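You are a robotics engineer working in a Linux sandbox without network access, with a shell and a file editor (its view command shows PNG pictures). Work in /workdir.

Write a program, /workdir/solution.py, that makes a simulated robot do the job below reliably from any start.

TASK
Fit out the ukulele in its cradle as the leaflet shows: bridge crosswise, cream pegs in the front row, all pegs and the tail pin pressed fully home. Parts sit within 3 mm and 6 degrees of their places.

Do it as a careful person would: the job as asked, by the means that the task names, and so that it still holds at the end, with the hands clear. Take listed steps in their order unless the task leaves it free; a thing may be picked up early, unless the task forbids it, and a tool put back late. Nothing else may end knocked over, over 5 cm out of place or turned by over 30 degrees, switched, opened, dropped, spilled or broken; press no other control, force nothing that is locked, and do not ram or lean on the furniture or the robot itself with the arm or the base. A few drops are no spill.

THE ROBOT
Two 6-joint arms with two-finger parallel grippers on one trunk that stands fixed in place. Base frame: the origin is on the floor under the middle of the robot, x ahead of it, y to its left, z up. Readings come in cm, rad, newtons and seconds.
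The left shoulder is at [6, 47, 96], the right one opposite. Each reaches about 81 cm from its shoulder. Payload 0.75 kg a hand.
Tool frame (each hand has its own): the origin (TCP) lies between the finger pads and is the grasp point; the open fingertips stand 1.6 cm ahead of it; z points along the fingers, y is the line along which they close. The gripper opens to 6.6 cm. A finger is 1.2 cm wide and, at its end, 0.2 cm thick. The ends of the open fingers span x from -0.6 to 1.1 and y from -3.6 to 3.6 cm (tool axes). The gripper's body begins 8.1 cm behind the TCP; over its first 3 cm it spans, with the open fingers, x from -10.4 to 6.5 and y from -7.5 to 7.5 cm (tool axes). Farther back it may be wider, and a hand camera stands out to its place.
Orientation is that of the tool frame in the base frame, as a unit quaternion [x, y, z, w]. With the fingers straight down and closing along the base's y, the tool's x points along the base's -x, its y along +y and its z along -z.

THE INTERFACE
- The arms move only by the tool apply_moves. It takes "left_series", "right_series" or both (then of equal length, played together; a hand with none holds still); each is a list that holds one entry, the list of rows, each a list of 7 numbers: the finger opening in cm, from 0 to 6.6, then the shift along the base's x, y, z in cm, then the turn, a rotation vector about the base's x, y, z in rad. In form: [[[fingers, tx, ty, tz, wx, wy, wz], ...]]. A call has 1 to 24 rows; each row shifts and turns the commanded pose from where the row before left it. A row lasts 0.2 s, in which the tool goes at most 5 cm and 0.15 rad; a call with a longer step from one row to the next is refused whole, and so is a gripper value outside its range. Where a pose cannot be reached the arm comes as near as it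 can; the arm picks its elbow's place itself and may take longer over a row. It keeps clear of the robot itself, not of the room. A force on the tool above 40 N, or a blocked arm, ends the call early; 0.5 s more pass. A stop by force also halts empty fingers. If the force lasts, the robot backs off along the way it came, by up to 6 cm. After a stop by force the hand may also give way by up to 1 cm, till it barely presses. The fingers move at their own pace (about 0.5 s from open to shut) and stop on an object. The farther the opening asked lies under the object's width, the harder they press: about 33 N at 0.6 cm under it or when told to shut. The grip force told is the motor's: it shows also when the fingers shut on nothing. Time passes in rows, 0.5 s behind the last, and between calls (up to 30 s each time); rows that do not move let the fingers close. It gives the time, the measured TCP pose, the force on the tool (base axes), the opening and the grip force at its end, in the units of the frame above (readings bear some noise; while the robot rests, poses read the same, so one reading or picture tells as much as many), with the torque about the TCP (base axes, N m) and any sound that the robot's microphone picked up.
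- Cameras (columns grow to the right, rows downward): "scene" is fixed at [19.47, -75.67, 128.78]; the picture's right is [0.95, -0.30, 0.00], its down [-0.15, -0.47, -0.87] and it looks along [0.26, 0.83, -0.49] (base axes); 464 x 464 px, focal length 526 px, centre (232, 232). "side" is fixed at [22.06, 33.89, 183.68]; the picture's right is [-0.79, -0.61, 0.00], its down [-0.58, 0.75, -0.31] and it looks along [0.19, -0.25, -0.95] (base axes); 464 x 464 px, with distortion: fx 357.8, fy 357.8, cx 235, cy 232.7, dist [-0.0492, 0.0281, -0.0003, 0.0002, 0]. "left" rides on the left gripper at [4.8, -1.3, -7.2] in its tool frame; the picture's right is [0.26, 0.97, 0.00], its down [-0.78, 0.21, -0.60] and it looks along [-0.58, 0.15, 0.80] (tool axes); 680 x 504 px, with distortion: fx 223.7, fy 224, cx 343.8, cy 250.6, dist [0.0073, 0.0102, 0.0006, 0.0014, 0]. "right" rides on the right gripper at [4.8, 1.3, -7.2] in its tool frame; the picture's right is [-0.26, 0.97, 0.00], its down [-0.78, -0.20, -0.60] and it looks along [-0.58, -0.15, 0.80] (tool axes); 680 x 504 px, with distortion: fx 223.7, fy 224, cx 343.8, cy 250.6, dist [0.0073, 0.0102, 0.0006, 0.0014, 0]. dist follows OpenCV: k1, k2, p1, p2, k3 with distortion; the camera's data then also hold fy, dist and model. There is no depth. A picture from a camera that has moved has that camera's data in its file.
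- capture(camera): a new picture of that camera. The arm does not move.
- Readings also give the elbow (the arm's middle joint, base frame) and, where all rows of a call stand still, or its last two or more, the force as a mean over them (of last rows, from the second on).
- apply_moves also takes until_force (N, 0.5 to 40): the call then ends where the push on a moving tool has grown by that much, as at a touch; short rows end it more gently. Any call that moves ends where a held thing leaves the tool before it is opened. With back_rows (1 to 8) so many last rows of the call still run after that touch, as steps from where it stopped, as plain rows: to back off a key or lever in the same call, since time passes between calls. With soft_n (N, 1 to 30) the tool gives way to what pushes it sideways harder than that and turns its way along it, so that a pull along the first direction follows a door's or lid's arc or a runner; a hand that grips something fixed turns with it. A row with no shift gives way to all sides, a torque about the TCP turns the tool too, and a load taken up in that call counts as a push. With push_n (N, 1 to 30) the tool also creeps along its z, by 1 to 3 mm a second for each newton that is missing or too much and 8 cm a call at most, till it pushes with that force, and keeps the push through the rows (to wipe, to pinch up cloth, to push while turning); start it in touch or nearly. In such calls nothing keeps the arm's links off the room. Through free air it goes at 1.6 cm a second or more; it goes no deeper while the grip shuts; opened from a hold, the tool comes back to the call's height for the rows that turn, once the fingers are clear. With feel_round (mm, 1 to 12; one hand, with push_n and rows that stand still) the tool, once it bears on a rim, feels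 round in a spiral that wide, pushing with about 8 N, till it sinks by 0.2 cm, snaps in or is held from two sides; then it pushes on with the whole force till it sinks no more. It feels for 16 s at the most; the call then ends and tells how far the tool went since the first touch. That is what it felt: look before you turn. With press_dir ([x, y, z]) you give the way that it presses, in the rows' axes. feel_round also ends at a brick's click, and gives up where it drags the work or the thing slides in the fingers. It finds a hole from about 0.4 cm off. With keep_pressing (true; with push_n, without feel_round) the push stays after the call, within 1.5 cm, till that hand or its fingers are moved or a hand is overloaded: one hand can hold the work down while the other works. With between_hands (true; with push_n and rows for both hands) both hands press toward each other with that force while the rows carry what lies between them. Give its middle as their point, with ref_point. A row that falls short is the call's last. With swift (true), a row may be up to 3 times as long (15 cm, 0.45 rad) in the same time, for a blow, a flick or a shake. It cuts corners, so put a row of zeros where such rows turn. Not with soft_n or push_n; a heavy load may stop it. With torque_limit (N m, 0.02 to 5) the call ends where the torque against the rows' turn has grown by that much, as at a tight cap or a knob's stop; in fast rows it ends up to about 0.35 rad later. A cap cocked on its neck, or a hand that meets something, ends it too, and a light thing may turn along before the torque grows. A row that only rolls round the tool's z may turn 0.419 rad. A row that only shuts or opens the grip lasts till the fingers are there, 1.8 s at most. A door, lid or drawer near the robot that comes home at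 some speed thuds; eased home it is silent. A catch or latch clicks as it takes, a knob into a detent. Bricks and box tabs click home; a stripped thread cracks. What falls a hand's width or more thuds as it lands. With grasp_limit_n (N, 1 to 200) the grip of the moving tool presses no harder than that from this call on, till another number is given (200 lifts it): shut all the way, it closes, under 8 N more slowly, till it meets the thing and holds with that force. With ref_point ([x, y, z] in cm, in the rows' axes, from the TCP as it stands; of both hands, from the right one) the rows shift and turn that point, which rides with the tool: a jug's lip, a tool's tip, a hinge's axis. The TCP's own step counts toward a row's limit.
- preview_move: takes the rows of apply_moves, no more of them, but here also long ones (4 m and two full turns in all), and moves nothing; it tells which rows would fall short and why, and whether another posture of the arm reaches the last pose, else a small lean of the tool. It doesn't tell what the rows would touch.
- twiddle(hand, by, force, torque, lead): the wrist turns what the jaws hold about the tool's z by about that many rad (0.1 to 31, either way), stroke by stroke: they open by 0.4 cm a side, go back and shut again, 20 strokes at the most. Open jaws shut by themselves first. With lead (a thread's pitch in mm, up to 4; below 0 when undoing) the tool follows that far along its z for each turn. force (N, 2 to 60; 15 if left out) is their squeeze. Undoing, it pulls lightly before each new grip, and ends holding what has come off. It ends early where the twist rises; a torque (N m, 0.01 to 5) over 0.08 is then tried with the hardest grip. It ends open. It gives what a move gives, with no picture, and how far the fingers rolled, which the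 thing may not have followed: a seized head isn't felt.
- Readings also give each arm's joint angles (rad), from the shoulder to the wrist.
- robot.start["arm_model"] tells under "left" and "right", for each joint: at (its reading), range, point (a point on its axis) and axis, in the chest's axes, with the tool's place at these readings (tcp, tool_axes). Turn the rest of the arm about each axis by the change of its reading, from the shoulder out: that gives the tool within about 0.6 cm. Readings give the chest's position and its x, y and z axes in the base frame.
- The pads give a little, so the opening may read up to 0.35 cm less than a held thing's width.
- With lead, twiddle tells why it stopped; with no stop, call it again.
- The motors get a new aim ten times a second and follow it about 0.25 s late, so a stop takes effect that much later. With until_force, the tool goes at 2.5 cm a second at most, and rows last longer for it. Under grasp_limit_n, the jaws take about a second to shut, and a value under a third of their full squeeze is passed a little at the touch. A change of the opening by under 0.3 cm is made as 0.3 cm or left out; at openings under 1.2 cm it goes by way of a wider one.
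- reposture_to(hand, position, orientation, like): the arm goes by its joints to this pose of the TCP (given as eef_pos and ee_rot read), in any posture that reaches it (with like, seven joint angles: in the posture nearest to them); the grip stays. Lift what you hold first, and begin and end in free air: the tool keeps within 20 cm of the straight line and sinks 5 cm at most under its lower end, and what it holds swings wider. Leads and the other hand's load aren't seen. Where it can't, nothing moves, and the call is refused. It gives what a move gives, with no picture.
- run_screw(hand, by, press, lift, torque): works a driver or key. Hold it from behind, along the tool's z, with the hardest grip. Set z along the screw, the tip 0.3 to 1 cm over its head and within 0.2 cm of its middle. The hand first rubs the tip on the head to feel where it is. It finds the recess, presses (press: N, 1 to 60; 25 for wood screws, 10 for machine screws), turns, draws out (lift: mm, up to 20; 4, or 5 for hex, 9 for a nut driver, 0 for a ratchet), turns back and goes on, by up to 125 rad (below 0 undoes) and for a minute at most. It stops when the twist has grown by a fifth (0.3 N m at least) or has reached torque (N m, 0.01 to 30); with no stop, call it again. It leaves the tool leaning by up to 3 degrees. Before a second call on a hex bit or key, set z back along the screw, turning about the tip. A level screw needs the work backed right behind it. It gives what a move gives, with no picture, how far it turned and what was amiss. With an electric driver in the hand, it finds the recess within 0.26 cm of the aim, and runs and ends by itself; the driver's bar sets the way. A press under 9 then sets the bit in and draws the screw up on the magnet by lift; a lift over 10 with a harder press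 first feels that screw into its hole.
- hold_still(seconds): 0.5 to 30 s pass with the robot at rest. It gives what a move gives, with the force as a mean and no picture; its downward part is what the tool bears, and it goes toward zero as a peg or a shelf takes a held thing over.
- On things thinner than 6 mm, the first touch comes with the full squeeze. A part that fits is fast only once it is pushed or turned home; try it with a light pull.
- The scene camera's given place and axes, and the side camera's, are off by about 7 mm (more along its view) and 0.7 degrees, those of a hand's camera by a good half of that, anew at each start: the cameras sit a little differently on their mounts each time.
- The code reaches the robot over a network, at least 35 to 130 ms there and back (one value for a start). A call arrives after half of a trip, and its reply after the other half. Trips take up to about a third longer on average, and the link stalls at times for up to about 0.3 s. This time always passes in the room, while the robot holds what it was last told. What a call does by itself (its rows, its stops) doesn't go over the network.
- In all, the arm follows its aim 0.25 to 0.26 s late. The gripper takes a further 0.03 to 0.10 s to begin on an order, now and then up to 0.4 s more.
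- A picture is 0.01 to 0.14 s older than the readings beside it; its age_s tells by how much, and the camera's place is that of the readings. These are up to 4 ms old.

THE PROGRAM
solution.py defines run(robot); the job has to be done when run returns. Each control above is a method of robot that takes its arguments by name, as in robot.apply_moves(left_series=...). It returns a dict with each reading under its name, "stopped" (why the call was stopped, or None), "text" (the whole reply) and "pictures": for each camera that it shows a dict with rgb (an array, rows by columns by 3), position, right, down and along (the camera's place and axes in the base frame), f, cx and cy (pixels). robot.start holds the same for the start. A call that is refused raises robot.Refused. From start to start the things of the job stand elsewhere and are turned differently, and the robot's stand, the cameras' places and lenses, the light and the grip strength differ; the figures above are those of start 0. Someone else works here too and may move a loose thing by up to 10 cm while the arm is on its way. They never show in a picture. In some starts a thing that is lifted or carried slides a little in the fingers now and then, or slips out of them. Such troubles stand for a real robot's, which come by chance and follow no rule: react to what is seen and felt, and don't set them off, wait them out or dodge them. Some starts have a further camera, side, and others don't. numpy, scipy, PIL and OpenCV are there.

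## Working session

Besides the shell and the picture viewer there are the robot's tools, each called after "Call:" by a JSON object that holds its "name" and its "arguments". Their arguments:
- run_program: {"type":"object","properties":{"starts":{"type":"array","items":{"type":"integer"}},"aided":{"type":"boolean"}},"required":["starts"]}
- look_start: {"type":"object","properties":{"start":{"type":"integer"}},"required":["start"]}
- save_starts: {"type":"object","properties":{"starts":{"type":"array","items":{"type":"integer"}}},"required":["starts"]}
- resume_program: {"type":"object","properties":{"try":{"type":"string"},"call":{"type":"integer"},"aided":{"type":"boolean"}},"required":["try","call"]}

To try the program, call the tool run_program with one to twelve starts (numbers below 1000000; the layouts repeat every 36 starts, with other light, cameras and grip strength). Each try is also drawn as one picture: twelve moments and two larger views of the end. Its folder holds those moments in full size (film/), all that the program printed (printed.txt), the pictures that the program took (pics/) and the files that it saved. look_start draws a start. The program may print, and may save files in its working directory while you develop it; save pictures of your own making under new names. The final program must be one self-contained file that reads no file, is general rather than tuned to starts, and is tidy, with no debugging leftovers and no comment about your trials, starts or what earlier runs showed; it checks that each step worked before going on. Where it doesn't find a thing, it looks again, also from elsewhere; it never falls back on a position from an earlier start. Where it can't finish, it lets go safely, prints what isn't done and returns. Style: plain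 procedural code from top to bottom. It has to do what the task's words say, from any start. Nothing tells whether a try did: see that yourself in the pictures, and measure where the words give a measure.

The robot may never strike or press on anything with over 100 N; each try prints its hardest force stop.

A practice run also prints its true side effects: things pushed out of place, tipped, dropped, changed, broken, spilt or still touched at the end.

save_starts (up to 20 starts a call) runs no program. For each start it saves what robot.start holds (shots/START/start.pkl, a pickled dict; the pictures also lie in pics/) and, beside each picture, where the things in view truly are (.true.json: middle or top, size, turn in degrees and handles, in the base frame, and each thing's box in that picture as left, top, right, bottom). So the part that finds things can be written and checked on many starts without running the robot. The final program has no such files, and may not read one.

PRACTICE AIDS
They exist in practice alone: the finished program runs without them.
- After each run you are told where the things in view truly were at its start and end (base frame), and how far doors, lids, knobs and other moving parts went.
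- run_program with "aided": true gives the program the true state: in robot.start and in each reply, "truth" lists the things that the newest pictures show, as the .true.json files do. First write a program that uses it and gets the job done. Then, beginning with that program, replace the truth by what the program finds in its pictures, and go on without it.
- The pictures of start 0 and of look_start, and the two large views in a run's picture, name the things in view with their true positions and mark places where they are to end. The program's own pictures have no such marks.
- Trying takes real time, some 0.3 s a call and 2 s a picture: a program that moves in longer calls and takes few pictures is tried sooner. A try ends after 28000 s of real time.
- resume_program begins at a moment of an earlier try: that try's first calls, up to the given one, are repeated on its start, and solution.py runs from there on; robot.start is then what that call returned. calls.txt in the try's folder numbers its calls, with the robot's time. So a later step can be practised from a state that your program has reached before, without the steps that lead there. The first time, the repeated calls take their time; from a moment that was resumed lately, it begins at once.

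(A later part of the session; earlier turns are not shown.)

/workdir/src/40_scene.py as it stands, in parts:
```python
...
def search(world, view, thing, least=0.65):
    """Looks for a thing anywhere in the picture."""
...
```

Call:
{"name": "run_program", "arguments": {"starts": [0,3,15,29]}}

```text
start 0: the program ran to its end; ended at 1386 s after 933 calls; force stops 0; side effects: none; picture: runs/017_start0/film.png
truly, at the start (base frame, cm): round soundboard middle [57.1, 50.2, 74.9], turned 24.0 degrees; cream bone saddle middle [44.0, 43.5, 75.4], turned -90.0 degrees; black string nut middle [44.7, 30.6, 74.9], turned -119.0 degrees; dark fretboard middle [46.8, 6.0, 75.2], turned -92.0 degrees; shell medallion middle [38.5, 27.2, 74.7], turned 134.0 degrees; shell medallion middle [40.4, 20.6, 74.7], turned 155.0 degrees; cream tuning peg middle [42.0, -15.5, 76.3], turned -90.0 degrees; cream tuning peg middle [42.0, -20.5, 76.3], turned -90.0 degrees; cream tuning peg middle [42.0, -25.5, 76.3], turned -90.0 degrees; cream tuning peg middle [42.0, -30.5, 76.3], turned -90.0 degrees; black tuning peg middle [47.5, -15.5, 76.3], turned -90.0 degrees; black tuning peg middle [47.5, -20.5, 76.3], turned -90.0 degrees; black tuning peg middle [47.5, -25.5, 76.3], turned -90.0 degrees; black tuning peg middle [47.5, -30.5, 76.3], turned -90.0 degrees; brass tail pin middle [44.7, -35.5, 76.0], turned -90.0 degrees
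truly, at the end (base frame, cm): round soundboard middle [61.0, 22.5, 78.1], turned 92.0 degrees; cream bone saddle middle [61.0, 22.5, 79.2], turned -88.0 degrees; black string nut middle [61.1, -9.3, 78.1], turned -90.0 degrees; dark fretboard middle [61.0, 1.5, 78.2], turned -89.0 degrees; shell medallion middle [63.7, 14.0, 77.9], turned 47.0 degrees; shell medallion middle [58.2, 14.1, 77.9], turned -135.0 degrees; cream tuning peg middle [58.8, -13.0, 78.4], turned -151.0 degrees; cream tuning peg middle [58.8, -16.0, 78.4], turned -116.0 degrees; cream tuning peg middle [58.8, -19.0, 78.6], turned -15.0 degrees; cream tuning peg middle [58.7, -22.1, 78.4], turned 12.0 degrees; black tuning peg middle [63.4, -13.0, 78.5], turned -45.0 degrees; black tuning peg middle [63.4, -16.0, 78.4], turned -31.0 degrees; black tuning peg middle [63.4, -19.0, 78.4], turned -118.0 degrees; black tuning peg middle [63.3, -22.0, 78.4], turned -122.0 degrees; brass tail pin middle [60.9, 30.8, 78.1], turned 22.0 degrees
The ukulele is fitted out.
188 looks 933 calls 1386 s; wall 1756

start 3: the program ran to its end; ended at 1588 s after 1126 calls; force stops 0; side effects: none; picture: runs/017_start3/film.png
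truly, at the start (base frame, cm): round soundboard middle [55.8, 35.8, 74.9], turned 69.0 degrees; cream bone saddle middle [39.0, 28.5, 75.4], turned -90.0 degrees; black string nut middle [43.5, 18.9, 74.9], turned -2.0 degrees; dark fretboard middle [42.5, -8.1, 75.1], turned -83.0 degrees; shell medallion middle [35.0, 4.2, 74.7], turned -10.0 degrees; shell medallion middle [40.9, 11.4, 74.7], turned -102.0 degrees; cream tuning peg middle [37.0, -30.5, 76.3], turned -90.0 degrees; cream tuning peg middle [37.0, -35.5, 76.3], turned -90.0 degrees; cream tuning peg middle [37.0, -40.5, 76.3], turned -90.0 degrees; cream tuning peg middle [37.0, -45.5, 76.3], turned -90.0 degrees; black tuning peg middle [42.5, -30.5, 76.3], turned -90.0 degrees; black tuning peg middle [42.5, -35.5, 76.3], turned -90.0 degrees; black tuning peg middle [42.5, -40.5, 76.3], turned -90.0 degrees; black tuning peg middle [42.5, -45.5, 76.3], turned -90.0 degrees; brass tail pin middle [39.7, -50.5, 76.0], turned -90.0 degrees; ukulele body middle [56.0, -10.7, 76.9], turned -90.0 degrees
truly, at the end (base frame, cm): round soundboard middle [56.1, 7.5, 78.1], turned 91.0 degrees; cream bone saddle middle [56.2, 7.5, 79.2], turned 91.0 degrees; black string nut middle [56.0, -24.3, 78.1], turned 90.0 degrees; dark fretboard middle [42.5, -8.1, 75.1], turned -83.0 degrees; shell medallion middle [53.4, -0.9, 77.9], turned -75.0 degrees; shell medallion middle [58.8, -1.0, 77.9], turned -135.0 degrees; cream tuning peg middle [53.7, -28.0, 78.4], turned 135.0 degrees; cream tuning peg middle [53.6, -31.0, 78.4], turned -173.0 degrees; cream tuning peg middle [53.7, -34.0, 78.4], turned -120.0 degrees; cream tuning peg middle [53.7, -37.0, 78.4], turned 31.0 degrees; black tuning peg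 middle [58.3, -28.0, 78.4], turned 151.0 degrees; black tuning peg middle [58.3, -31.0, 78.4], turned -122.0 degrees; black tuning peg middle [58.3, -34.0, 78.3], turned -164.0 degrees; black tuning peg middle [58.2, -37.0, 78.4], turned -120.0 degrees; brass tail pin middle [56.2, 15.8, 78.1], turned -15.0 degrees
Not done: fretboard
228 looks 1126 calls 1588 s; wall 1870

start 15: the program ran to its end; ended at 1350 s after 883 calls; force stops 1, the hardest at 40 N; side effects: none; picture: runs/017_start15/film.png
truly, at the start (base frame, cm): round soundboard middle [48.1, 33.4, 74.9], turned -132.0 degrees; cream bone saddle middle [34.0, 23.5, 75.4], turned -90.0 degrees; black string nut middle [32.1, 5.4, 74.9], turned 111.0 degrees; dark fretboard middle [37.9, -13.8, 74.9], turned -90.0 degrees; shell medallion middle [35.5, 0.0, 74.7], turned -25.0 degrees; shell medallion middle [55.7, 17.8, 74.7], turned -132.0 degrees; cream tuning peg middle [32.0, -35.5, 76.3], turned -90.0 degrees; cream tuning peg middle [32.0, -40.5, 76.3], turned -90.0 degrees; cream tuning peg middle [32.0, -45.5, 76.3], turned -90.0 degrees; cream tuning peg middle [32.0, -50.5, 76.3], turned -90.0 degrees; black tuning peg middle [37.5, -35.5, 76.3], turned -90.0 degrees; black tuning peg middle [37.5, -40.5, 76.3], turned -90.0 degrees; black tuning peg middle [37.5, -45.5, 76.3], turned -90.0 degrees; black tuning peg middle [37.5, -50.5, 76.3], turned -90.0 degrees; brass tail pin middle [34.7, -55.5, 76.0], turned -90.0 degrees; ukulele body middle [51.0, -15.7, 76.9], turned -90.0 degrees
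truly, at the end (base frame, cm): round soundboard middle [51.1, 2.5, 78.1], turned 90.0 degrees; cream bone saddle middle [51.1, 2.4, 79.2], turned 90.0 degrees; black string nut middle [51.0, -29.4, 78.1], turned 90.0 degrees; dark fretboard middle [51.0, -18.6, 78.2], turned -90.0 degrees; shell medallion middle [48.3, -6.1, 77.9], turned 14.0 degrees; shell medallion middle [53.8, -6.1, 77.9], turned -104.0 degrees; cream tuning peg middle [48.7, -33.0, 78.4], turned 135.0 degrees; cream tuning peg middle [48.7, -36.0, 78.4], turned 30.0 degrees; cream tuning peg middle [48.8, -39.0, 78.4], turned -139.0 degrees; cream tuning peg middle [48.7, -42.0, 78.4], turned -138.0 degrees; black tuning peg middle [53.3, -33.0, 78.4], turned 135.0 degrees; black tuning peg middle [53.3, -36.0, 78.4], turned -180.0 degrees; black tuning peg middle [53.3, -39.0, 78.4], turned 31.0 degrees; black tuning peg middle [53.3, -42.0, 78.4], turned 150.0 degrees; brass tail pin middle [51.0, 10.7, 78.1], turned -162.0 degrees
The ukulele is fitted out.
196 looks 883 calls 1350 s; wall 1611

start 29: the program ran to its end; ended at 2176 s after 1501 calls; force stops 1, the hardest at 40 N; side effects: uke peg4 is still touched; picture: runs/017_start29/film.png
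truly, at the start (base frame, cm): round soundboard middle [53.1, 33.7, 74.9], turned 129.0 degrees; cream bone saddle middle [39.0, 33.5, 75.4], turned -90.0 degrees; black string nut middle [44.4, 43.9, 74.9], turned 81.0 degrees; dark fretboard middle [39.5, -10.0, 75.2], turned -87.0 degrees; shell medallion middle [33.7, 4.9, 74.7], turned -111.0 degrees; shell medallion middle [36.1, 20.0, 74.7], turned 68.0 degrees; cream tuning peg middle [37.0, -25.5, 76.3], turned -90.0 degrees; cream tuning peg middle [37.0, -30.5, 76.3], turned -90.0 degrees; cream tuning peg middle [37.0, -35.5, 76.3], turned -90.0 degrees; cream tuning peg middle [37.0, -40.5, 76.3], turned -90.0 degrees; black tuning peg middle [42.5, -25.5, 76.3], turned -90.0 degrees; black tuning peg middle [42.5, -30.5, 76.3], turned -90.0 degrees; black tuning peg middle [42.5, -35.5, 76.3], turned -90.0 degrees; black tuning peg middle [42.5, -40.5, 76.3], turned -90.0 degrees; brass tail pin middle [39.7, -45.5, 76.0], turned -90.0 degrees; ukulele body middle [56.0, -5.7, 76.9], turned -90.0 degrees
truly, at the end (base frame, cm): round soundboard middle [55.5, 12.5, 79.1], turned 91.0 degrees; cream bone saddle middle [55.3, 12.5, 80.3], turned -89.0 degrees; black string nut middle [46.2, -3.2, 74.4], turned 119.0 degrees; dark fretboard middle [56.2, -8.5, 79.2], turned -88.0 degrees; shell medallion middle [53.2, 4.0, 78.6], turned -150.0 degrees; shell medallion middle [58.4, 4.1, 79.3], turned 150.0 degrees; cream tuning peg middle [54.2, -23.0, 79.0], turned -89.0 degrees; cream tuning peg middle [54.3, -26.0, 79.0], turned 0.0 degrees; cream tuning peg middle [54.3, -29.1, 79.5], turned -47.0 degrees; cream tuning peg middle [53.7, -32.0, 80.3], turned 14.0 degrees; black tuning peg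 middle [58.7, -22.9, 79.6], turned 161.0 degrees; black tuning peg middle [58.8, -25.9, 79.6], turned -58.0 degrees; black tuning peg middle [58.9, -28.9, 79.5], turned -45.0 degrees; black tuning peg middle [59.0, -31.9, 79.5], turned -91.0 degrees; brass tail pin middle [57.6, 20.7, 80.7], turned -29.0 degrees; ukulele body middle [56.2, -5.7, 77.9], turned -89.0 degrees
^^^^^^
  File "solution.py", line 1402, in enter
    if not line_up(world, part, cant, 0.04 * ((attempt + 1) // 2 % 4) * (-1) ** attempt):
           ~~~~~~~^^^^^^^^^^^^^^^^^^^^^^^^^^^^^^^^^^^^^^^^^^^^^^^^^^^^^^^^^^^^^^^^^^^^^^
  File "solution.py", line 1380, in line_up
    if not see_held(world, part):
           ~~~~~~~~^^^^^^^^^^^^^
  File "solution.py", line 1650, in outer
    c = world["robot"].calls; r = inner(world, *a, **k); say(name, *tell(r, world["robot"].calls - c, *a)); return r
                                  ~~~~~^^^^^^^^^^^^^^^^
  File "solution.py", line 1244, in see_held
    view = look(world, part["hand"])
  File "solution.py", line 1617, in look
    if len(LOG) > BUDGET["looks"] or time.time() - T0 > BUDGET["wall"]: raise RuntimeError("budget")
                                                                        ^^^^^^^^^^^^^^^^^^^^^^^^^^^^
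RuntimeError: budget

269 looks 1501 calls 2176 s; wall 2604
```

```bash
cd /workdir; cat > sm.py <<'EOF'
import sys,glob,re
for d in sorted(glob.glob('runs/%03d_start*'%int(sys.argv[1]))):
    out=[];n=dict(t=0,p=0,f=0,r=0,k=0,s=0); ev=[]; first=0
    for l in open(d+'/log.txt'):
        w=l.split()
        if w[1]=='trim': n['t']+=1
        elif w[1]=='press': n['p']+=1
        elif w[1]=='find': n['f']+=1
        elif w[1]=='set_down': n['r']+=1
        elif w[1]=='pick': n['k']+=1
        elif w[1]=='call':
            if 'stopped' in l: n['s']+=1
            ev+=re.findall('thud|pop|slip|left the',l)[:1]
        elif w[1]=='fit_part':
            m=re.search(r'===== (.*) (True|False)',l); nm=m[1][:3]+(m[1][-1] if m[1][-1].isdigit() else '')
            odd=''.join(f'{k}{v}' for k,v in n.items() if v>(1 if k in 'tk' else 0))
            if odd or ev or m[2]=='False': out.append(f"{nm}@{first}{'' if m[2]=='True' else ' FAIL'} {odd} {','.join(ev)}".strip())
            n=dict.fromkeys(n,0); ev=[]; first=int(w[0])+1
    print(d[5:],'; '.join(out), ('| open @%d '%first+''.join(f'{k}{v}' for k,v in n.items() if v)) if any(n.values()) else '')
EOF
python3 sm.py 17; cat lg.sh
```

```text
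017_start0 nut@22 r1k2; tai@43 f2r1k4; med1@69 t3; bla2@94 t3; bla3@105 p1; bla4@115 t7p2; cre3@154 p2; cre4@167 t5p2 
017_start15 fre@15 f2k4; sad@50 f1k2; med1@87 t3p1f1k2s1; bla1@112 t2; bla2@121 t2p1; bla3@133 p1; bla4@143 t2p1; cre3@169 t5; cre4@184 t2p1 
017_start29 fre@15 t5; nut@31 FAIL r1; tai@46 FAIL t12f2r1k2; med1@138 t2; bla1@154 t3; bla4@179 p1; cre2@196 p2; cre3@209 t4p9k3s1 | open @261 t2k1
017_start3 sou@0 k2; fre@15 FAIL; nut@18 r1k2; sad@32 t6; tai@49 t10p3f2r1k7; bla2@145 t10; bla3@170 p1; bla4@180 t3p1; cre1@194 p1; cre2@204 p1 
#!/bin/bash
# lg.sh RUNDIR FROM TO [pattern]
awk -v a=${2:--1} -v b=${3:-9999} '$1>=a && $1<=b' /workdir/runs/$1/log.txt | grep -E "${4:-.}" | sed -E 's/, / /g; s/-0\.0([] ])/0\1/g; s/ 0\.0([] ])/ 0\1/g; s/apply_moves //; s/see_held/H/; s/see_standing/S/' | cut -c1-${W:-170}
```

View /workdir/runs/017_start29/film.png

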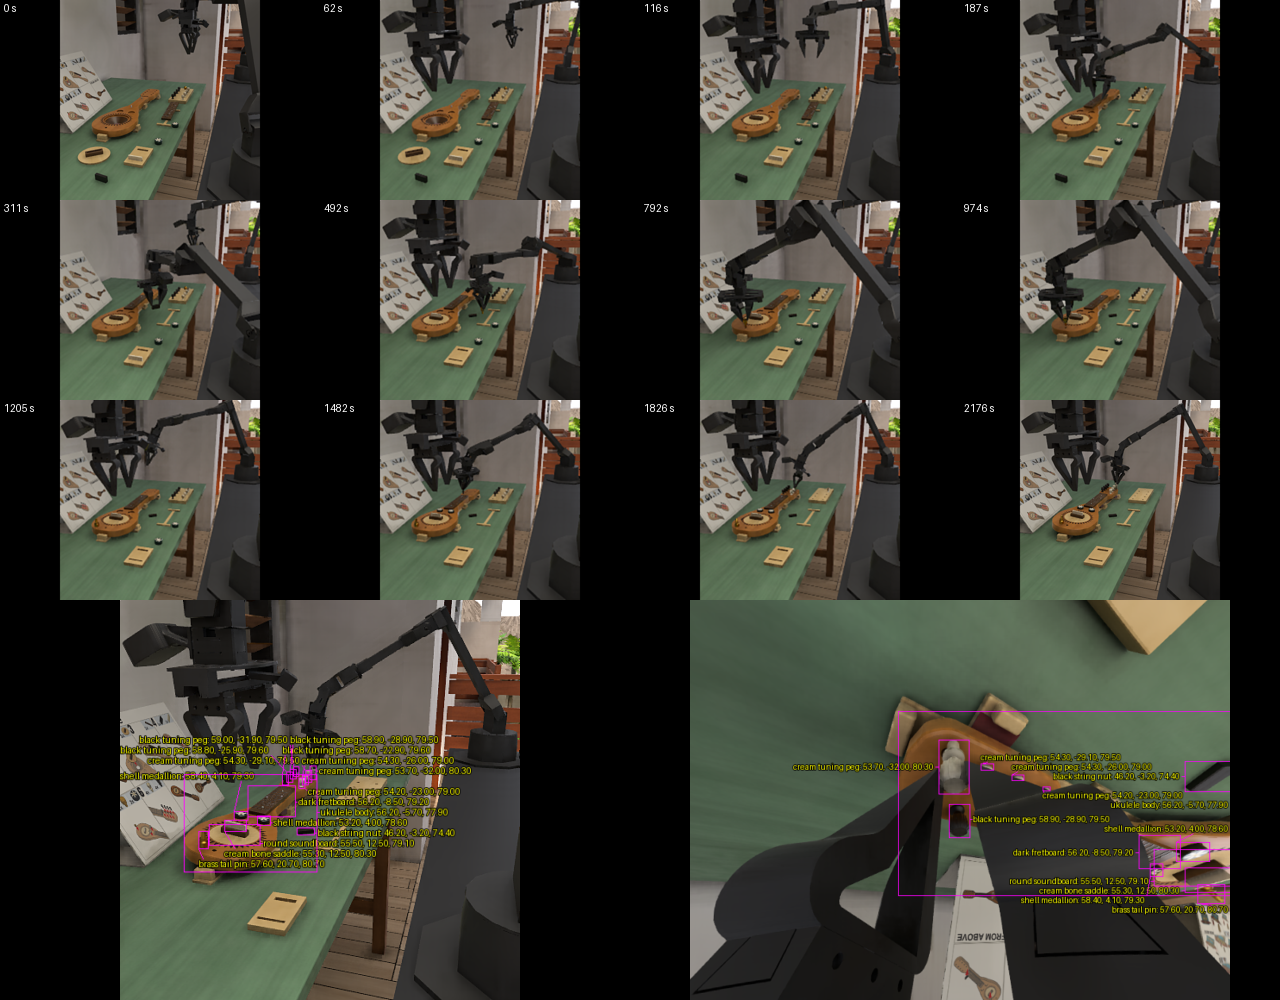

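```bash
cd /workdir; W=130 ./lg.sh 017_start0 8 14; echo; W=130 ./lg.sh 017_start0 115 135 | head -90
```

```text
8 H -14.75 +23.97 h -1.01 -0.89 r -0.1 +0.7 -67.5 F [-2 0 -8] w 1.68 [0.65 -0.01 2.71] uku 0.13/7 sou 0.79/326 sou 0.78/325
8 pick soundboard True left cost 0.1 w 1.8 tilt 13.35 False
9 H -0.17 -0.60 h +1.71 +1.97 r -0.2 +1.5 -0.4 F [1 0 4] w 1.68 [0.65 -0.01 2.72] uku 0.94/788 sou 0.81/327
10 H -0.12 +0.13 h +0.77 +1.18 r +0.9 +2.2 +0.2 F [-15 6 1] w 1.68 [0.65 -0.01 2.73] uku 0.97/930 sou 0.81/328
10 trim 0 -0.12 +0.13 h +0.77 +1.18 r +0.9 +2.2 +0.2
10 sink 0.67 0 -0.27 +0.18 h +0.15 +0.70 r +1.0 +2.9 +0.3 [-20 9 2]
10 sink 0.2 0 -0.31 +0.20 h -0.03 +0.54 r +1.0 +3.1 +0.3 [-9 5 4]
10 sink 0.2 0 -0.40 +0.23 h -0.38 +0.27 r +1.1 +3.6 +0.2 [-24 11 2]
10 sink 0.2 0 -0.27 +0.22 h -0.38 +0.23 r +1.2 +3.3 -0.1 [-22 10 4]
10 sink 0 0.1 -0.18 +0.20 h -0.44 +0.15 r +1.1 +3.2 +0.2 [0 -1 6]
10 sink 0.2 0 -0.17 +0.18 h -0.53 +0.04 r +1.0 +3.1 +0.1 [11 -7 9]
10 sink 0.2 0 -0.16 +0.17 h -0.56 +0.01 r +1.0 +3.1 +0.1 [11 -6 9]
10 sink 0 0.1 -0.15 +0.17 h -0.56 +0.01 r +1.1 +3.1 +0.1 [-11 5 5]
10 sink 0 0.1 -0.04 +0.10 h -0.58 -0.08 r +0.8 +2.8 +0.3 [5 -4 7]
10 sink 0.2 0 -0.03 +0.10 h -0.59 -0.09 r +0.8 +2.8 +0.3 [-2 -1 8]
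10 sink 0 0.1 -0.01 +0.08 h -0.61 -0.08 r +0.8 +3.0 +0.3 [-2 -1 6]
10 sink 0 0.1 +0.08 +0.08 h -0.69 -0.21 r +0.7 +2.7 +0.4 [1 -1 8]
11 H +0.03 +0.05 h -0.62 -0.20 r +1.0 +2.2 +0.6 F [1 -1 8] w 1.68 [0.63 0 2.74] uku 0.94/1137 sou 0.71/210 sou 0.72/232
11 enter ----- soundboard True 15
11 push_in 0 +0.03 +0.05 h -0.62 -0.20 r +1.0 +2.2 +0.6
12 inspect soundboard True proud 0.09 +0.02 +0.03 h -0.59 -0.51 r +0.5 -0.2 +1.0 uku 0.93/1047 sou 0.80/276
12 fit_part ===== soundboard True 33 calls; now 51 t 104.3 cpu 18.14 wall 113.4
14 S True [46.94 6.22 74.72] uku 0.71/97 fre 0.80/218 fre 0.80/218

115 S True [47.71 -30.28 74.45] cre 0.79/26 cre 0.78/35 cre 0.67/42
116 S True [47.69 -30.27 74.45] cre 0.00/0 cre 0.69/33 cre 0.64/47
117 H -17.75 -1.32 h -0.49 -0.49 r -0.2 +0.1 0 F [0 0 -9] w 1.43 [1.36 -0.04 4.21] uku 0.45/23 bla 0.96/48
117 pick black peg 4 True right cost 0.11 w 1.6 tilt 20.03 False
118 H -0.14 +0.41 h +1.49 +1.51 r +0.9 -1.1 0 F [4 1 5] w 1.43 [1.35 -0.05 4.22] uku 0.76/324 bla 0.87/36
119 H +0.13 +0.05 h +0.75 +0.75 r +0.0 +0.1 +0.0 F [-23 -9 0] w 1.43 [1.35 -0.06 4.23] uku 0.77/346 bla 0.84/34
119 trim 0 +0.13 +0.05 h +0.75 +0.75 r +0.0 +0.1 +0.0
119 sink 0.65 0 +0.01 -0.11 h +0.24 +0.25 r -0.4 +0.3 0 [-1 -1 4]
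119 sink 0.2 0 -0.01 -0.12 h +0.16 +0.17 r -0.4 +0.4 0 [3 0 2]
119 sink 0.2 0 -0.02 -0.12 h +0.13 +0.14 r -0.3 +0.4 0 [-6 -4 3]
119 sink 0 0.1 -0.04 -0.11 h +0.11 +0.12 r -0.3 +0.5 0 [-8 -4 4]
119 sink 0 0.1 -0.03 -0.10 h +0.11 +0.12 r -0.3 +0.4 0 [-12 -4 2]
119 sink 0 0.1 +0.16 -0.10 h +0.29 +0.30 r -0.4 +0.2 0 [-10 -4 3]
119 sink 0.2 0 +0.28 -0.10 h +0.14 +0.15 r -0.4 -0.2 0 [-8 -3 3]
119 sink 0.2 0 +0.27 -0.10 h +0.12 +0.13 r -0.4 -0.2 0 [-12 -4 2]
120 H +0.37 -0.05 h +0.16 +0.17 r -0.3 -0.4 +0.0 F [-12 -4 2] w 1.43 [1.33 -0.06 4.24] uku 0.73/291 bla 0.79/33 bla 0.81/33
121 H +0.19 +0.02 h +0.70 +0.70 r +0.0 -0.2 +0.0 F [-23 -7 0] w 1.43 [1.33 -0.06 4.24] uku 0.73/301 bla 0.84/35
121 trim 1 +0.14 -0.05 h +0.67 +0.67 r -0.1 -0.2 +0.0
121 sink 0.57 0 +0.06 -0.08 h +0.42 +0.42 r +0.0 +0.0 0 [-18 -8 1]
121 sink 0.32 0 +0.06 -0.08 h +0.36 +0.36 r +0.0 +0.1 +0.0 [-18 -7 1]
121 sink 0.26 0 +0.01 -0.14 h +0.23 +0.23 r -0.1 +0.2 0 [-20 -7 2]
121 sink 0.2 0 +0.02 -0.15 h +0.22 +0.22 r -0.1 +0.2 0 [-2 -1 2]
121 sink 0.2 0 -0.03 -0.13 h +0.04 +0.04 r -0.1 +0.3 +0.0 [3 1 2]
121 sink 0.2 0 -0.03 -0.13 h +0.03 +0.03 r -0.1 +0.3 +0.0 [-4 -1 4]
121 sink 0 0.1 +0.03 -0.13 h +0.11 +0.11 r -0.1 +0.2 0 [-22 -8 1]
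121 sink 0 0.1 +0.17 -0.17 h +0.26 +0.26 r -0.2 0 0 [-20 -8 2]
121 sink 0.2 0 +0.32 -0.16 h +0.28 +0.28 r -0.2 -0.4 +0.0 [3 1 4]
121 sink 0.2 0 +0.28 -0.16 h +0.16 +0.16 r -0.2 -0.4 +0.0 [7 2 4]
121 sink 0.2 0 +0.26 -0.15 h +0.12 +0.12 r -0.2 -0.3 +0.0 [6 2 4]
122 H +0.35 -0.10 h +0.18 +0.19 r -0.1 -0.5 +0.0 F [6 2 4] w 1.43 [1.32 -0.06 4.24] uku 0.71/294 bla 0.86/35
123 H +0.03 +0.14 h +0.70 +0.70 r +0.3 +0.1 0 F [-21 -8 1] w 1.43 [1.32 -0.06 4.25] uku 0.78/342 bla 0.82/34
123 trim 5 +0.15 -0.02 h +0.73 +0.73 r +0.0 +0.1 +0.0
123 sink 0.63 0 +0.15 -0.01 h +0.38 +0.38 r +0.0 +0.1 +0.0 [3 1 5]
123 sink 0.28 0 +0.13 +0.02 h +0.34 +0.34 r +0.0 +0.2 +0.0 [1 -1 4]
123 sink 0.24 0 -0.01 +0.02 h +0.04 +0.04 r +0.0 +0.4 +0.0 [-14 -6 3]
123 sink 0.2 0 -0.01 +0.03 h +0.03 +0.03 r +0.0 +0.4 +0.0 [-13 -6 3]
123 sink 0 0.1 +0.06 +0.06 h +0.08 +0.08 r +0.0 +0.4 +0.0 [-23 -10 0]
123 sink 0 0.1 +0.16 +0.06 h -0.04 -0.04 r +0.1 +0.4 +0.0 [-20 -8 2]
123 sink 0.2 0 +0.37 +0.05 h -0.08 -0.08 r +0.1 -0.2 +0.0 [18 6 11]
124 H +0.41 +0.12 h -0.01 -0.01 r +0.1 +0.1 +0.0 F [18 6 11] w 1.43 [1.34 -0.05 4.24] uku 0.73/302 bla 0.88/39
125 H +0.17 -0.04 h +0.59 +0.59 r +0.1 +0.2 +0.0 F [-2 -1 4] w 1.43 [1.35 -0.05 4.23] uku 0.72/305 bla 0.89/37
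125 trim 1 +0.07 -0.09 h +0.50 +0.50 r -0.1 +0.3 +0.0
125 sink 0.4 0 -0.11 -0.17 h +0.02 +0.03 r -0.3 +0.7 +0.0 [-16 -5 1]
125 sink 0.2 0 -0.12 -0.20 h -0.02 -0.01 r -0.4 +0.7 +0.0 [-15 -6 1]
125 sink 0 0.1 -0.14 -0.22 h -0.05 -0.04 r -0.3 +0.9 +0.0 [2 1 3]
125 sink 0 0.1 +0.02 -0.23 h -0.05 -0.04 r -0.4 +0.6 0 [-4 -2 5]
125 sink 0 0.1 +0.02 -0.22 h -0.07 -0.06 r -0.3 +0.6 +0.0 [-17 -6 4]
125 sink 0 0.1 +0.16 -0.24 h -0.07 -0.07 r -0.4 +0.3 0 [-7 -2 4]
125 sink 0 0.1 +0.20 -0.24 h -0.11 -0.11 r -0.3 +0.3 0 [-27 -9 4]
125 sink 0 0.1 +0.37 -0.21 h -0.08 -0.08 r -0.2 -0.1 0 [-4 -1 7]
126 H +0.37 -0.13 h -0.04 -0.04 r -0.1 +0.0 0 F [-4 -1 7] w 1.43 [1.36 -0.05 4.23] uku 0.73/313 bla 0.72/30 bla 0.83/38
127 H +0.09 -0.00 h +0.64 +0.65 r -0.1 +0.3 +0.0 F [20 8 -6] w 1.43 [1.37 -0.05 4.22] uku 0.76/336 bla 0.68/28 bla 0.79/34
127 trim 5 +0.16 +0.07 h +0.61 +0.62 r -0.5 -0.1 -0.0
127 sink 0.51 0 +0.12 +0.07 h +0.41 +0.42 r -0.5 0 0 [3 1 4]
127 sink 0.31 0 +0.08 +0.04 h +0.30 +0.31 r -0.5 +0.0 0 [-4 -2 4]
127 sink 0.2 0 +0.06 +0.05 h +0.27 +0.28 r -0.5 +0.1 0 [-3 -2 3]
127 sink 0.2 0 +0.06 +0.08 h +0.25 +0.26 r -0.4 +0.1 0 [-2 -2 3]
127 sink 0.2 0 +0.05 +0.08 h +0.23 +0.24 r -0.5 +0.1 0 [-3 -2 4]
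127 sink 0.2 0 +0.04 +0.08 h +0.20 +0.21 r -0.4 +0.1 0 [-3 -2 3]
127 sink 0.2 0 +0.04 +0.09 h +0.14 +0.15 r -0.5 +0.1 0 [-4 -2 4]
127 sink 0.2 0 -0.01 +0.18 h +0.02 +0.03 r -0.4 +0.4 0 [-12 -5 2]
127 sink 0.2 0 -0.05 +0.18 h -0.05 -0.04 r -0.4 +0.5 0 [-20 -9 1]
127 sink 0.2 0 -0.06 +0.18 h -0.05 -0.04 r -0.4 +0.6 0 [-21 -9 4]
127 sink 0 0.1 -0.06 +0.18 h -0.05 -0.04 r -0.4 +0.6 0 [-22 -10 1]
127 sink 0 0.1 +0.08 +0.16 h -0.03 -0.02 r -0.5 +0.3 0 [-4 -2 4]
127 sink 0 0.1 +0.20 +0.15 h -0.08 -0.07 r -0.5 +0.2 0 [-24 -10 2]
127 sink 0 0.1 +0.21 +0.15 h -0.09 -0.08 r -0.5 +0.2 0 [-14 -6 4]
127 sink 0 0.1 +0.41 +0.07 h -0.11 -0.10 r -0.6 -0.2 0 [-4 -2 6]
128 H +0.45 +0.14 h -0.07 -0.06 r -0.4 -0.1 0 F [-4 -2 6] w 1.43 [1.39 -0.05 4.22] uku 0.72/297 bla 0.71/29 bla 0.76/33
129 H +0.18 -0.09 h +0.78 +0.78 r +0.0 +0.1 +0.0 F [26 9 -3] w 1.43 [1.4 -0.04 4.21] uku 0.76/338 bla 0.73/30 bla 0.81/35
129 trim 0 +0.18 -0.09 h +0.78 +0.78 r +0.0 +0.1 +0.0
129 sink 0.68 0 -0.08 -0.15 h -0.04 -0.03 r 0 +0.8 +0.0 [-21 -7 3]
129 sink 0.2 0 -0.08 -0.15 h -0.05 -0.04 r 0 +0.8 +0.0 [-9 -4 5]
129 sink 0 0.1 -0.06 -0.15 h -0.04 -0.03 r 0 +0.9 +0.0 [-24 -8 2]
129 sink 0 0.1 -0.02 -0.15 h -0.05 -0.04 r 0 +0.8 +0.0 [-23 -7 4]
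129 sink 0 0.1 +0.23 -0.09 h -0.11 -0.11 r +0.1 +0.1 +0.0 [14 6 8]
129 sink 0.2 0 +0.26 -0.07 h -0.12 -0.12 r +0.1 0 0 [10 4 9]
130 H -0.15 -0.17 h -0.06 +0.03 r -2.3 +8.2 +0.2 F [10 4 9] w 1.43 [1.82 -0.02 4.0] uku 0.72/301 bla 0.58/24 bla 0.79/40
131 H +0.14 +0.07 h +0.84 +0.85 r +0.4 +0.8 +0.0 F [23 8 -5] w 1.43 [1.83 -0.02 4.0] uku 0.79/306 bla 0.75/37 bla 0.77/38
131 trim 0 +0.14 +0.07 h +0.84 +0.85 r +0.4 +0.8 +0.0
131 sink 0.74 0 -0.21 +0.16 h -0.05 -0.04 r +0.7 +1.3 +0.0 [0 0 6]
131 sink 0.2 0 -0.20 +0.16 h -0.08 -0.07 r +0.7 +1.3 +0.0 [6 2 6]
131 sink 0 0.1 -0.19 +0.16 h -0.08 -0.07 r +0.8 +1.3 +0.0 [-8 -3 5]
131 sink 0 0.1 -0.11 +0.08 h -0.09 -0.08 r +0.6 +1.2 +0.0 [-18 -6 3]
131 sink 0 0.1 -0.02 +0.05 h -0.25 -0.24 r +0.5 +1.2 +0.0 [-18 -7 2]
131 sink 0.2 0 +0.09 -0.03 h -0.45 -0.44 r +0.5 +1.0 +0.0 [4 0 6]
132 H +0.14 +0.01 h -0.38 -0.37 r +0.6 +1.4 +0.0 F [4 0 6] w 1.43 [1.84 -0.02 4.0] uku 0.70/284 bla 0.78/37 bla 0.78/37
132 enter ----- black peg 4 True 104
132 push_in 2 -0.01 +0.02 h -0.99 -0.99 r +0.0 -0.1 +0.0
133 inspect black peg 4 True proud 0.4 +0.00 +0.01 h -0.96 -0.95 r 0 +0.6 +0.0 uku 0.71/274 bla 0.78/46
```

```bash
cd /workdir; W=150 ./lg.sh 017_start3 13 18 "S |pick|find|fit_part|see_st|call"; echo; W=140 ./lg.sh 017_start29 31 50 "see_|pick|find|fit_part|set_down|sink|call" ; echo;  W=140 ./lg.sh 017_start29 209 262 "see_|pick|find|fit_part|set_down|call|insp|press|push|enter" | head -70
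```

```text
14 fit_part ===== soundboard True 37 calls; now 54 t 106.8 cpu 23.76 wall 121.93
15 S True [42.53 -8.17 74.65] uku 0.83/203 fre 0.87/778 fre 0.87/778
16 S True [45.88 52.0 74.55] fre 0.50/323 fre 0.46/298 fre 0.95/63
16 pick fretboard False right cost 0.13 w 4.2 tilt 20.09 False
17 fit_part ===== fretboard False 14 calls; now 68 t 145.0 cpu 26.72 wall 150.32

32 S True [44.45 43.79 74.08] uku 0.00/0 nut 0.99/71 nut 0.99/71
33 S True [44.44 43.79 74.08] uku 0.00/0 nut 1.00/88 nut 1.00/88
34 H -11.46 +63.27 h -0.86 -0.82 r +2.4 -0.2 -8.8 F [2 0 -8] w 3.48 [0.43 0 2.74] uku 0.00/0 nut 0.99/74
34 pick nut True left cost 1.18 w 3.6 tilt 10.0 True
35 H -13.69 +21.24 h -0.39 -0.30 r -0.3 -1.5 +44.5 F [-7 8 -2] w 3.48 [0.42 0 2.74] uku 0.82/246 nut 0.99/74
36 H -12.95 +20.49 h +0.70 +0.77 r -3.3 -0.9 +45.3 F [11 -13 2] w 3.48 [0.42 0 2.74] uku 0.85/324 nut 0.97/73
36 sink 0.4 0 -12.61 +20.20 h +2.33 +2.43 r -4.7 -1.3 +45.6 [-17 20 2]
36 sink 0.4 0 -12.57 +20.18 h +2.38 +2.48 r -4.6 -1.3 +45.6 [-18 21 1]
36 sink 0.4 0 -12.95 +20.52 h +0.79 +0.87 r -3.3 -0.8 +45.6 [-2 2 -2]
36 sink 0.4 0 -12.99 +20.61 h +0.84 +0.92 r -3.1 -0.7 +45.6 [1 -2 1]
36 sink 0.4 0 -13.03 +20.67 h +0.30 +0.38 r -2.9 -0.7 +45.6 [13 -16 -1]
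36 sink 0.4 0 -13.12 +20.77 h -0.12 -0.06 r -2.6 -0.6 +45.6 [17 -21 -1]
37 set_down True [44.0 0 74.08] [45.69 -2.58 74.47] 89.98 nut 0.89/17 nut 0.77/10 nut 0.78/58
38 fit_part ===== nut False 45 calls; now 195 t 345.6 cpu 49.13 wall 348.21
39 S True [38.99 33.37 74.57] uku 0.67/44 blo 0.97/252 sad 0.86/51
40 S True [38.99 33.38 74.56] uku 0.50/13 blo 0.98/242 sad 0.72/47
41 H -17.83 +20.72 h -2.52 -2.40 r -0.8 +1.4 +0.4 F [-2 -1 -10] w 4.28 [0.96 0.02 2.69] uku 0.36/9 sou 0.00/0 sad 0.83/79
41 pick saddle True left cost 1.75 w 4.4 tilt 23.77 False
42 H -0.57 +0.23 h +1.06 +1.49 r +6.0 +5.0 -0.5 F [-28 15 1] w 4.28 [0.97 0.01 2.66] uku 0.93/859 sou 0.78/216 sad 0.87/83
43 H -0.37 -0.01 h +0.29 +0.63 r +5.3 +3.9 -0.2 F [-11 5 -4] w 4.28 [0.94 0.02 2.66] uku 0.94/898 sou 0.75/184 sad 0.98/93
43 sink 0.34 0 -0.45 +0.03 h -0.12 +0.24 r +5.3 +4.2 -0.2 [-17 8 2]
43 sink 0.2 0 -0.48 +0.07 h -0.34 +0.03 r +5.4 +4.4 -0.2 [-12 7 5]
43 sink 0.2 0 -0.47 +0.08 h -0.36 +0.03 r +5.2 +4.6 0 [-24 12 6]
43 sink 0 0.1 -0.46 +0.07 h -0.36 +0.03 r +5.2 +4.6 -0.1 [-13 7 6]
43 sink 0 0.1 -0.36 +0.04 h -0.36 +0.01 r +5.1 +4.4 +0.1 [17 -7 11]
43 sink 0 0.1 -0.35 +0.03 h -0.36 +0.01 r +5.1 +4.4 +0.2 [-12 7 8]
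43 sink 0 0.1 -0.34 +0.02 h -0.35 +0.02 r +5.1 +4.3 +0.2 [-16 9 6]
43 sink 0 0.1 -0.25 -0.03 h -0.32 +0.02 r +5.0 +4.0 -0.1 [-1 1 9]
43 sink 0 0.1 -0.16 -0.11 h -0.35 -0.02 r +4.6 +3.8 +0.2 [-2 3 10]
43 sink 0 0.1 -0.13 -0.12 h -0.35 -0.03 r +4.7 +3.7 +0.3 [-4 5 10]
43 sink 0 0.1 +0.07 -0.14 h -0.34 -0.08 r +4.8 +3.0 +0.1 [3 0 8]
43 sink 0 0.1 +0.06 -0.12 h -0.54 -0.27 r +4.9 +3.0 0 [-30 17 6]
44 H +0.06 -0.15 h -0.49 -0.22 r +4.6 +3.2 +0.1 F [-30 17 6] w 4.28 [0.97 0.01 2.62] uku 0.94/924 sou 0.48/172 sad 0.80/41
44 sink 0.25 0 +0.06 -0.06 h -0.52 -0.26 r +4.6 +3.0 +0.1 [3 0 14]
45 fit_part ===== saddle True 39 calls; now 234 t 410.0 cpu 52.05 wall 407.47
47 S True [39.69 -45.68 74.48] cre 0.00/0 cre 0.00/0 cre 0.87/58
48 S True [39.68 -45.66 74.48] cre 0.00/0 cre 0.00/0 cre 0.59/52
49 H -63.17 -26.27 h -0.69 -0.68 r +0.4 +0.0 0 F [-1 0 -10] w 1.62 [0.86 0.01 3.69] uku 0.00/0 tai 0.63/29 tai 0.68/34
49 pick tail pin True right cost 0.17 w 1.8 tilt 10.0 True
50 H -26.68 -1.01 h -0.66 -0.64 r +0.1 -1.5 0 F [-6 -8 1] w 1.62 [0.88 0.01 3.69] uku 0.00/0 tai 0.63/26 tai 0.62/26

209 S True [36.97 -35.65 74.49] rac 1.00/268 cre 0.69/31 cre 0.52/12
210 S True [36.97 -35.65 74.49] rac 1.00/264 cre 0.64/35 cre 0.81/26
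211 H -17.97 -0.28 h -0.60 -0.59 r +0.2 +0.8 +0.0 F [-1 0 -10] w 1.45 [0.92 0.01 4.32] uku 0.87/67 cre 0.72/35 cre 0.76/36
211 pick cream peg 3 True right cost 0.18 w 1.6 tilt 10.02 False
212 H -0.18 -0.15 h +1.40 +1.41 r -0.3 +0.5 0 F [0 1 6] w 1.45 [0.92 0 4.32] uku 0.62/202 cre 0.92/52
213 H +0.15 -0.14 h +0.60 +0.61 r -0.4 0 +0.0 F [3 1 5] w 1.45 [0.92 -0.01 4.33] uku 0.61/197 cre 0.89/51
214 H +0.39 -0.01 h -0.15 -0.14 r -0.2 -0.5 0 F [0 -1 8] w 1.45 [0.93 -0.01 4.33] uku 0.51/177 cre 0.81/43
215 H +0.04 +0.03 h +0.57 +0.61 r +0.1 +3.8 -0.1 F [12 6 -7] w 1.45 [1.16 -0.03 4.32] uku 0.60/199 cre 0.73/37 cre 0.93/49
216 H +0.14 -0.09 h +0.73 +0.73 r -0.1 +0.1 +0.0 F [18 6 -5] w 1.45 [1.15 -0.04 4.33] uku 0.57/210 cre 0.93/48
217 H +0.17 -0.02 h -0.26 -0.22 r +0.3 +3.9 -0.1 F [-2 -1 7] w 1.45 [1.35 -0.05 4.3] uku 0.54/210 cre 0.78/42 cre 0.98/50
217 enter ----- cream peg 3 True 32
217 push_in 2 +0.07 -0.07 h -0.95 -0.95 r +0.0 -0.4 -0.0
218 inspect cream peg 3 True proud 0.28 +0.00 -0.00 h -1.07 -1.07 r -0.1 -0.5 0 uku 0.44/224 cre 0.96/51
220 press 18
221 inspect cream peg 3 True proud 0.15 +0.00 -0.00 h -1.21 -1.20 r +0.1 -1.8 0 uku 0.41/212 cre 0.96/51
223 press 24
224 inspect cream peg 3 True proud 0.1 +0.00 +0.00 h -1.27 -1.25 r +0.1 -1.8 0 uku 0.42/208 cre 0.94/49
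226 call 1260 {'stopped': 'stopped in row 6 (right hand): the force on the tool passed its limit at 40 N (the readings are from after the st
226 press 30
227 inspect cream peg 3 True proud 0.08 -0.00 -0.00 h -1.31 -1.27 r +1.0 -3.1 0 uku 0.41/238 cre 0.96/49
228 S True [53.62 -29.14 76.6] uku 0.50/148 cre 0.96/46 cre 0.96/46
229 S True [53.62 -29.14 76.6] uku 0.49/149 cre 0.89/55 cre 0.89/55
230 H -0.23 +0.21 h +1.05 +1.07 r +1.0 -1.6 0 F [3 3 -13] w 1.43 [1.16 -0.03 4.3] uku 0.20/42 cre 0.87/30
230 pick cream peg 3 True right cost 0.01 w 1.6 tilt 14.99 False
231 H -0.20 +0.09 h +1.29 +1.31 r -0.5 +1.3 0 F [4 1 3] w 1.45 [1.22 -0.03 4.29] uku 0.26/66 cre 0.84/35
232 H -0.03 +0.05 h -0.60 -0.58 r +1.6 -0.6 +0.0 F [-4 -2 -8] w 1.43 [1.24 -0.03 4.29] uku 0.59/117 cre 0.92/36
233 H +0.13 +0.07 h +0.50 +0.51 r -0.2 +0.4 0 F [-15 -4 -1] w 1.43 [1.26 -0.03 4.29] uku 0.09/37 cre 0.88/38
234 H -0.03 +0.06 h -0.59 -0.58 r +0.4 +0.2 +0.0 F [-3 -2 3] w 1.43 [1.28 -0.03 4.29] uku 0.66/122 cre 0.95/37
234 enter ----- cream peg 3 True 28
234 push_in 2 -0.16 -0.02 h -1.60 -1.59 r -0.2 +0.3 -0.0
235 inspect cream peg 3 True proud 0.51 +0.01 +0.01 h -0.88 -0.84 r -0.9 +3.6 -0.1 uku 0.48/146 cre 0.98/52
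237 press 18
238 inspect cream peg 3 True proud 0.31 -0.00 -0.00 h -1.05 -1.04 r +1.2 +0.8 +0.0 uku 0.42/147 cre 0.91/49
240 press 24
241 inspect cream peg 3 True proud 0.23 +0.00 -0.00 h -1.15 -1.12 r +2.1 +1.9 0 uku 0.40/145 cre 0.98/53
243 press 30
244 inspect cream peg 3 True proud 0.16 -0.00 +0.00 h -1.22 -1.19 r +2.3 +0.7 +0.0 uku 0.39/144 cre 1.00/51
245 S True [53.62 -29.14 76.68] uku 0.44/239 cre 0.98/45 cre 0.98/45
246 S True [53.62 -29.11 77.05] uku 0.57/203 cre 1.00/58 cre 1.00/58
247 H -0.35 +0.21 h +1.23 +1.26 r +2.3 +1.1 +0.0 F [1 2 -15] w 1.43 [1.18 -0.02 4.1] uku 0.12/73 cre 0.86/39
247 pick cream peg 3 True right cost 0.01 w 1.6 tilt 14.99 False
248 H -0.23 -0.10 h +1.11 +1.12 r -0.1 +1.2 0 F [2 -1 2] w 1.43 [1.22 -0.03 4.07] uku 0.11/66 cre 0.87/44
249 H -0.01 -0.17 h +0.58 +0.59 r -0.2 +0.2 +0.0 F [-2 -4 -10] w 1.43 [1.24 -0.03 4.05] uku 0.20/143 cre 0.83/41
250 H +0.10 +0.01 h -0.82 -0.82 r +0.7 +0.2 +0.0 F [-6 -4 1] w 1.43 [1.25 -0.03 4.04] uku 0.55/208 cre 0.84/42
250 enter ----- cream peg 3 True 17
250 push_in 2 -0.34 +0.05 h -1.82 -1.81 r +0.3 +0.7 -0.0
251 inspect cream peg 3 True proud 0.18 +0.00 +0.01 h -1.19 -1.17 r -0.2 +1.5 0 uku 0.43/247 cre 0.96/53
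253 press 18
254 inspect cream peg 3 True proud 0.15 -0.00 -0.00 h -1.24 -1.20 r +4.0 -0.4 +0.1 uku 0.45/210 cre 0.98/55
256 press 24
257 inspect cream peg 3 True proud 0.09 -0.00 -0.00 h -1.29 -1.26 r +3.3 -0.4 +0.0 uku 0.51/192 cre 1.00/54
259 press 30
260 inspect cream peg 3 True proud 0.05 -0.00 -0.00 h -1.33 -1.30 r +2.5 -0.1 +0.0 uku 0.55/183 cre 1.00/51
260 fit_part ===== cream peg 3 True 226 calls; now 1411 t 2066.8 cpu 175.47 wall 2399.92
261 S True [36.95 -40.64 74.49] uku 0.12/5 rac 1.00/181 cre 0.70/26
262 S True [36.96 -40.64 74.49] uku 0.00/0 rac 0.00/0 cre 0.80/35
```

```bash
cd /workdir; for s in 0 3 15 29; do echo "== $s"; grep -E "heard|stopped|inspect .*(peg|pin)|press " runs/017_start$s/log.txt | sed -E "s/call [0-9]+ apply_moves //; s/\{'heard': '?//; s/inspect ([a-z]{3})[a-z]* [a-z]+ ?([0-9]?) (True|False) proud ([-0-9.]+).* uku ([0-9.]+).*/\1\2 \4 u\5/; s/'stopped.*/STOP/" | cut -c1-60 | tr '\n' ';' | cut -c1-1500; echo; done; python3 lv.py 017_start3 15 16 full
```

```text
== 0
68 tai 0.06 u0.81;93 bla1 0.05 u0.87;103 snap'};104 bla2 -0.02 u0.76;111 bla3 0.32 u0.73;113 snap'};113 press 18;114 bla3 0.04 u0.75;133 bla4 0.4 u0.71;135 press 18;136 bla4 0.1 u0.71;138 snap'};138 press 24;139 bla4 -0.05 u0.66;145 snap'};146 cre1 -0.02 u0.57;152 snap'};153 cre2 -0.03 u0.53;160 cre3 0.31 u0.42;162 press 18;163 cre3 0.12 u0.42;165 press 24;166 cre3 0.01 u0.39;181 cre4 0.15 u0.33;183 press 18;184 cre4 0.11 u0.26;186 snap'};186 press 24;187 cre4 -0.07 u0.34;

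== 3
96 tai 0.5 u0.68;98 press 18;99 tai 0.25 u0.71;109 tai 0.59 u0.76;111 press 18;112 tai 0.6 u0.74;114 press 24;115 tai 0.29 u0.74;123 tai 0.06 u0.74;143 snap'};144 bla1 -0.01 u0.84;168 snap'};169 bla2 -0.02 u0.78;176 bla3 0.42 u0.73;178 snap'};178 press 18;179 bla3 0.05 u0.75;190 bla4 0.36 u0.77;192 snap'};192 press 18;193 bla4 0.03 u0.74;200 cre1 0.39 u0.65;202 snap'};202 press 18;203 cre1 0.1 u0.68;210 cre2 0.49 u0.59;212 snap'};212 press 18;213 cre2 0.05 u0.56;219 snap'};220 cre3 0.05 u0.42;226 snap'};227 cre4 -0.02 u0.44;

== 15
86 tai 0.05 u0.82;99 {STOP;103 press 5;119 snap'};120 bla1 0.01 u0.87;129 bla2 0.4 u0.83;131 snap'};131 press 18;132 bla2 0.06 u0.81;139 bla3 0.32 u0.77;141 snap'};141 press 18;142 bla3 0.0 u0.73;151 bla4 0.37 u0.74;153 snap'};153 press 18;154 bla4 0.04 u0.68;160 snap'};161 cre1 0.03 u0.66;167 snap'};168 cre2 0.01 u0.57;182 snap'};183 cre3 0.01 u0.42;192 cre4 0.51 u0.38;194 snap'};194 press 18;195 cre4 0.16 u0.33;

== 29
163 snap'};164 bla1 0.05 u0.85;170 snap'};171 bla2 -0.01 u0.80;177 snap'};178 bla3 0.0 u0.76;185 bla4 0.41 u0.71;187 snap'};187 press 18;188 bla4 0.08 u0.67;194 snap'};195 cre1 0.08 u0.62;202 cre2 0.28 u0.53;204 press 18;205 cre2 0.1 u0.49;207 snap'};207 press 24;208 cre2 -0.01 u0.51;218 cre3 0.28 u0.44;220 press 18;221 cre3 0.15 u0.41;223 press 24;224 cre3 0.1 u0.42;226 {STOP;226 press 30;227 cre3 0.08 u0.41;235 cre3 0.51 u0.48;237 press 18;238 cre3 0.31 u0.42;240 press 24;241 cre3 0.23 u0.40;243 press 30;244 cre3 0.16 u0.39;251 cre3 0.18 u0.43;253 press 18;254 cre3 0.15 u0.45;256 press 24;257 cre3 0.09 u0.51;259 press 30;260 cre3 0.05 u0.55;
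```

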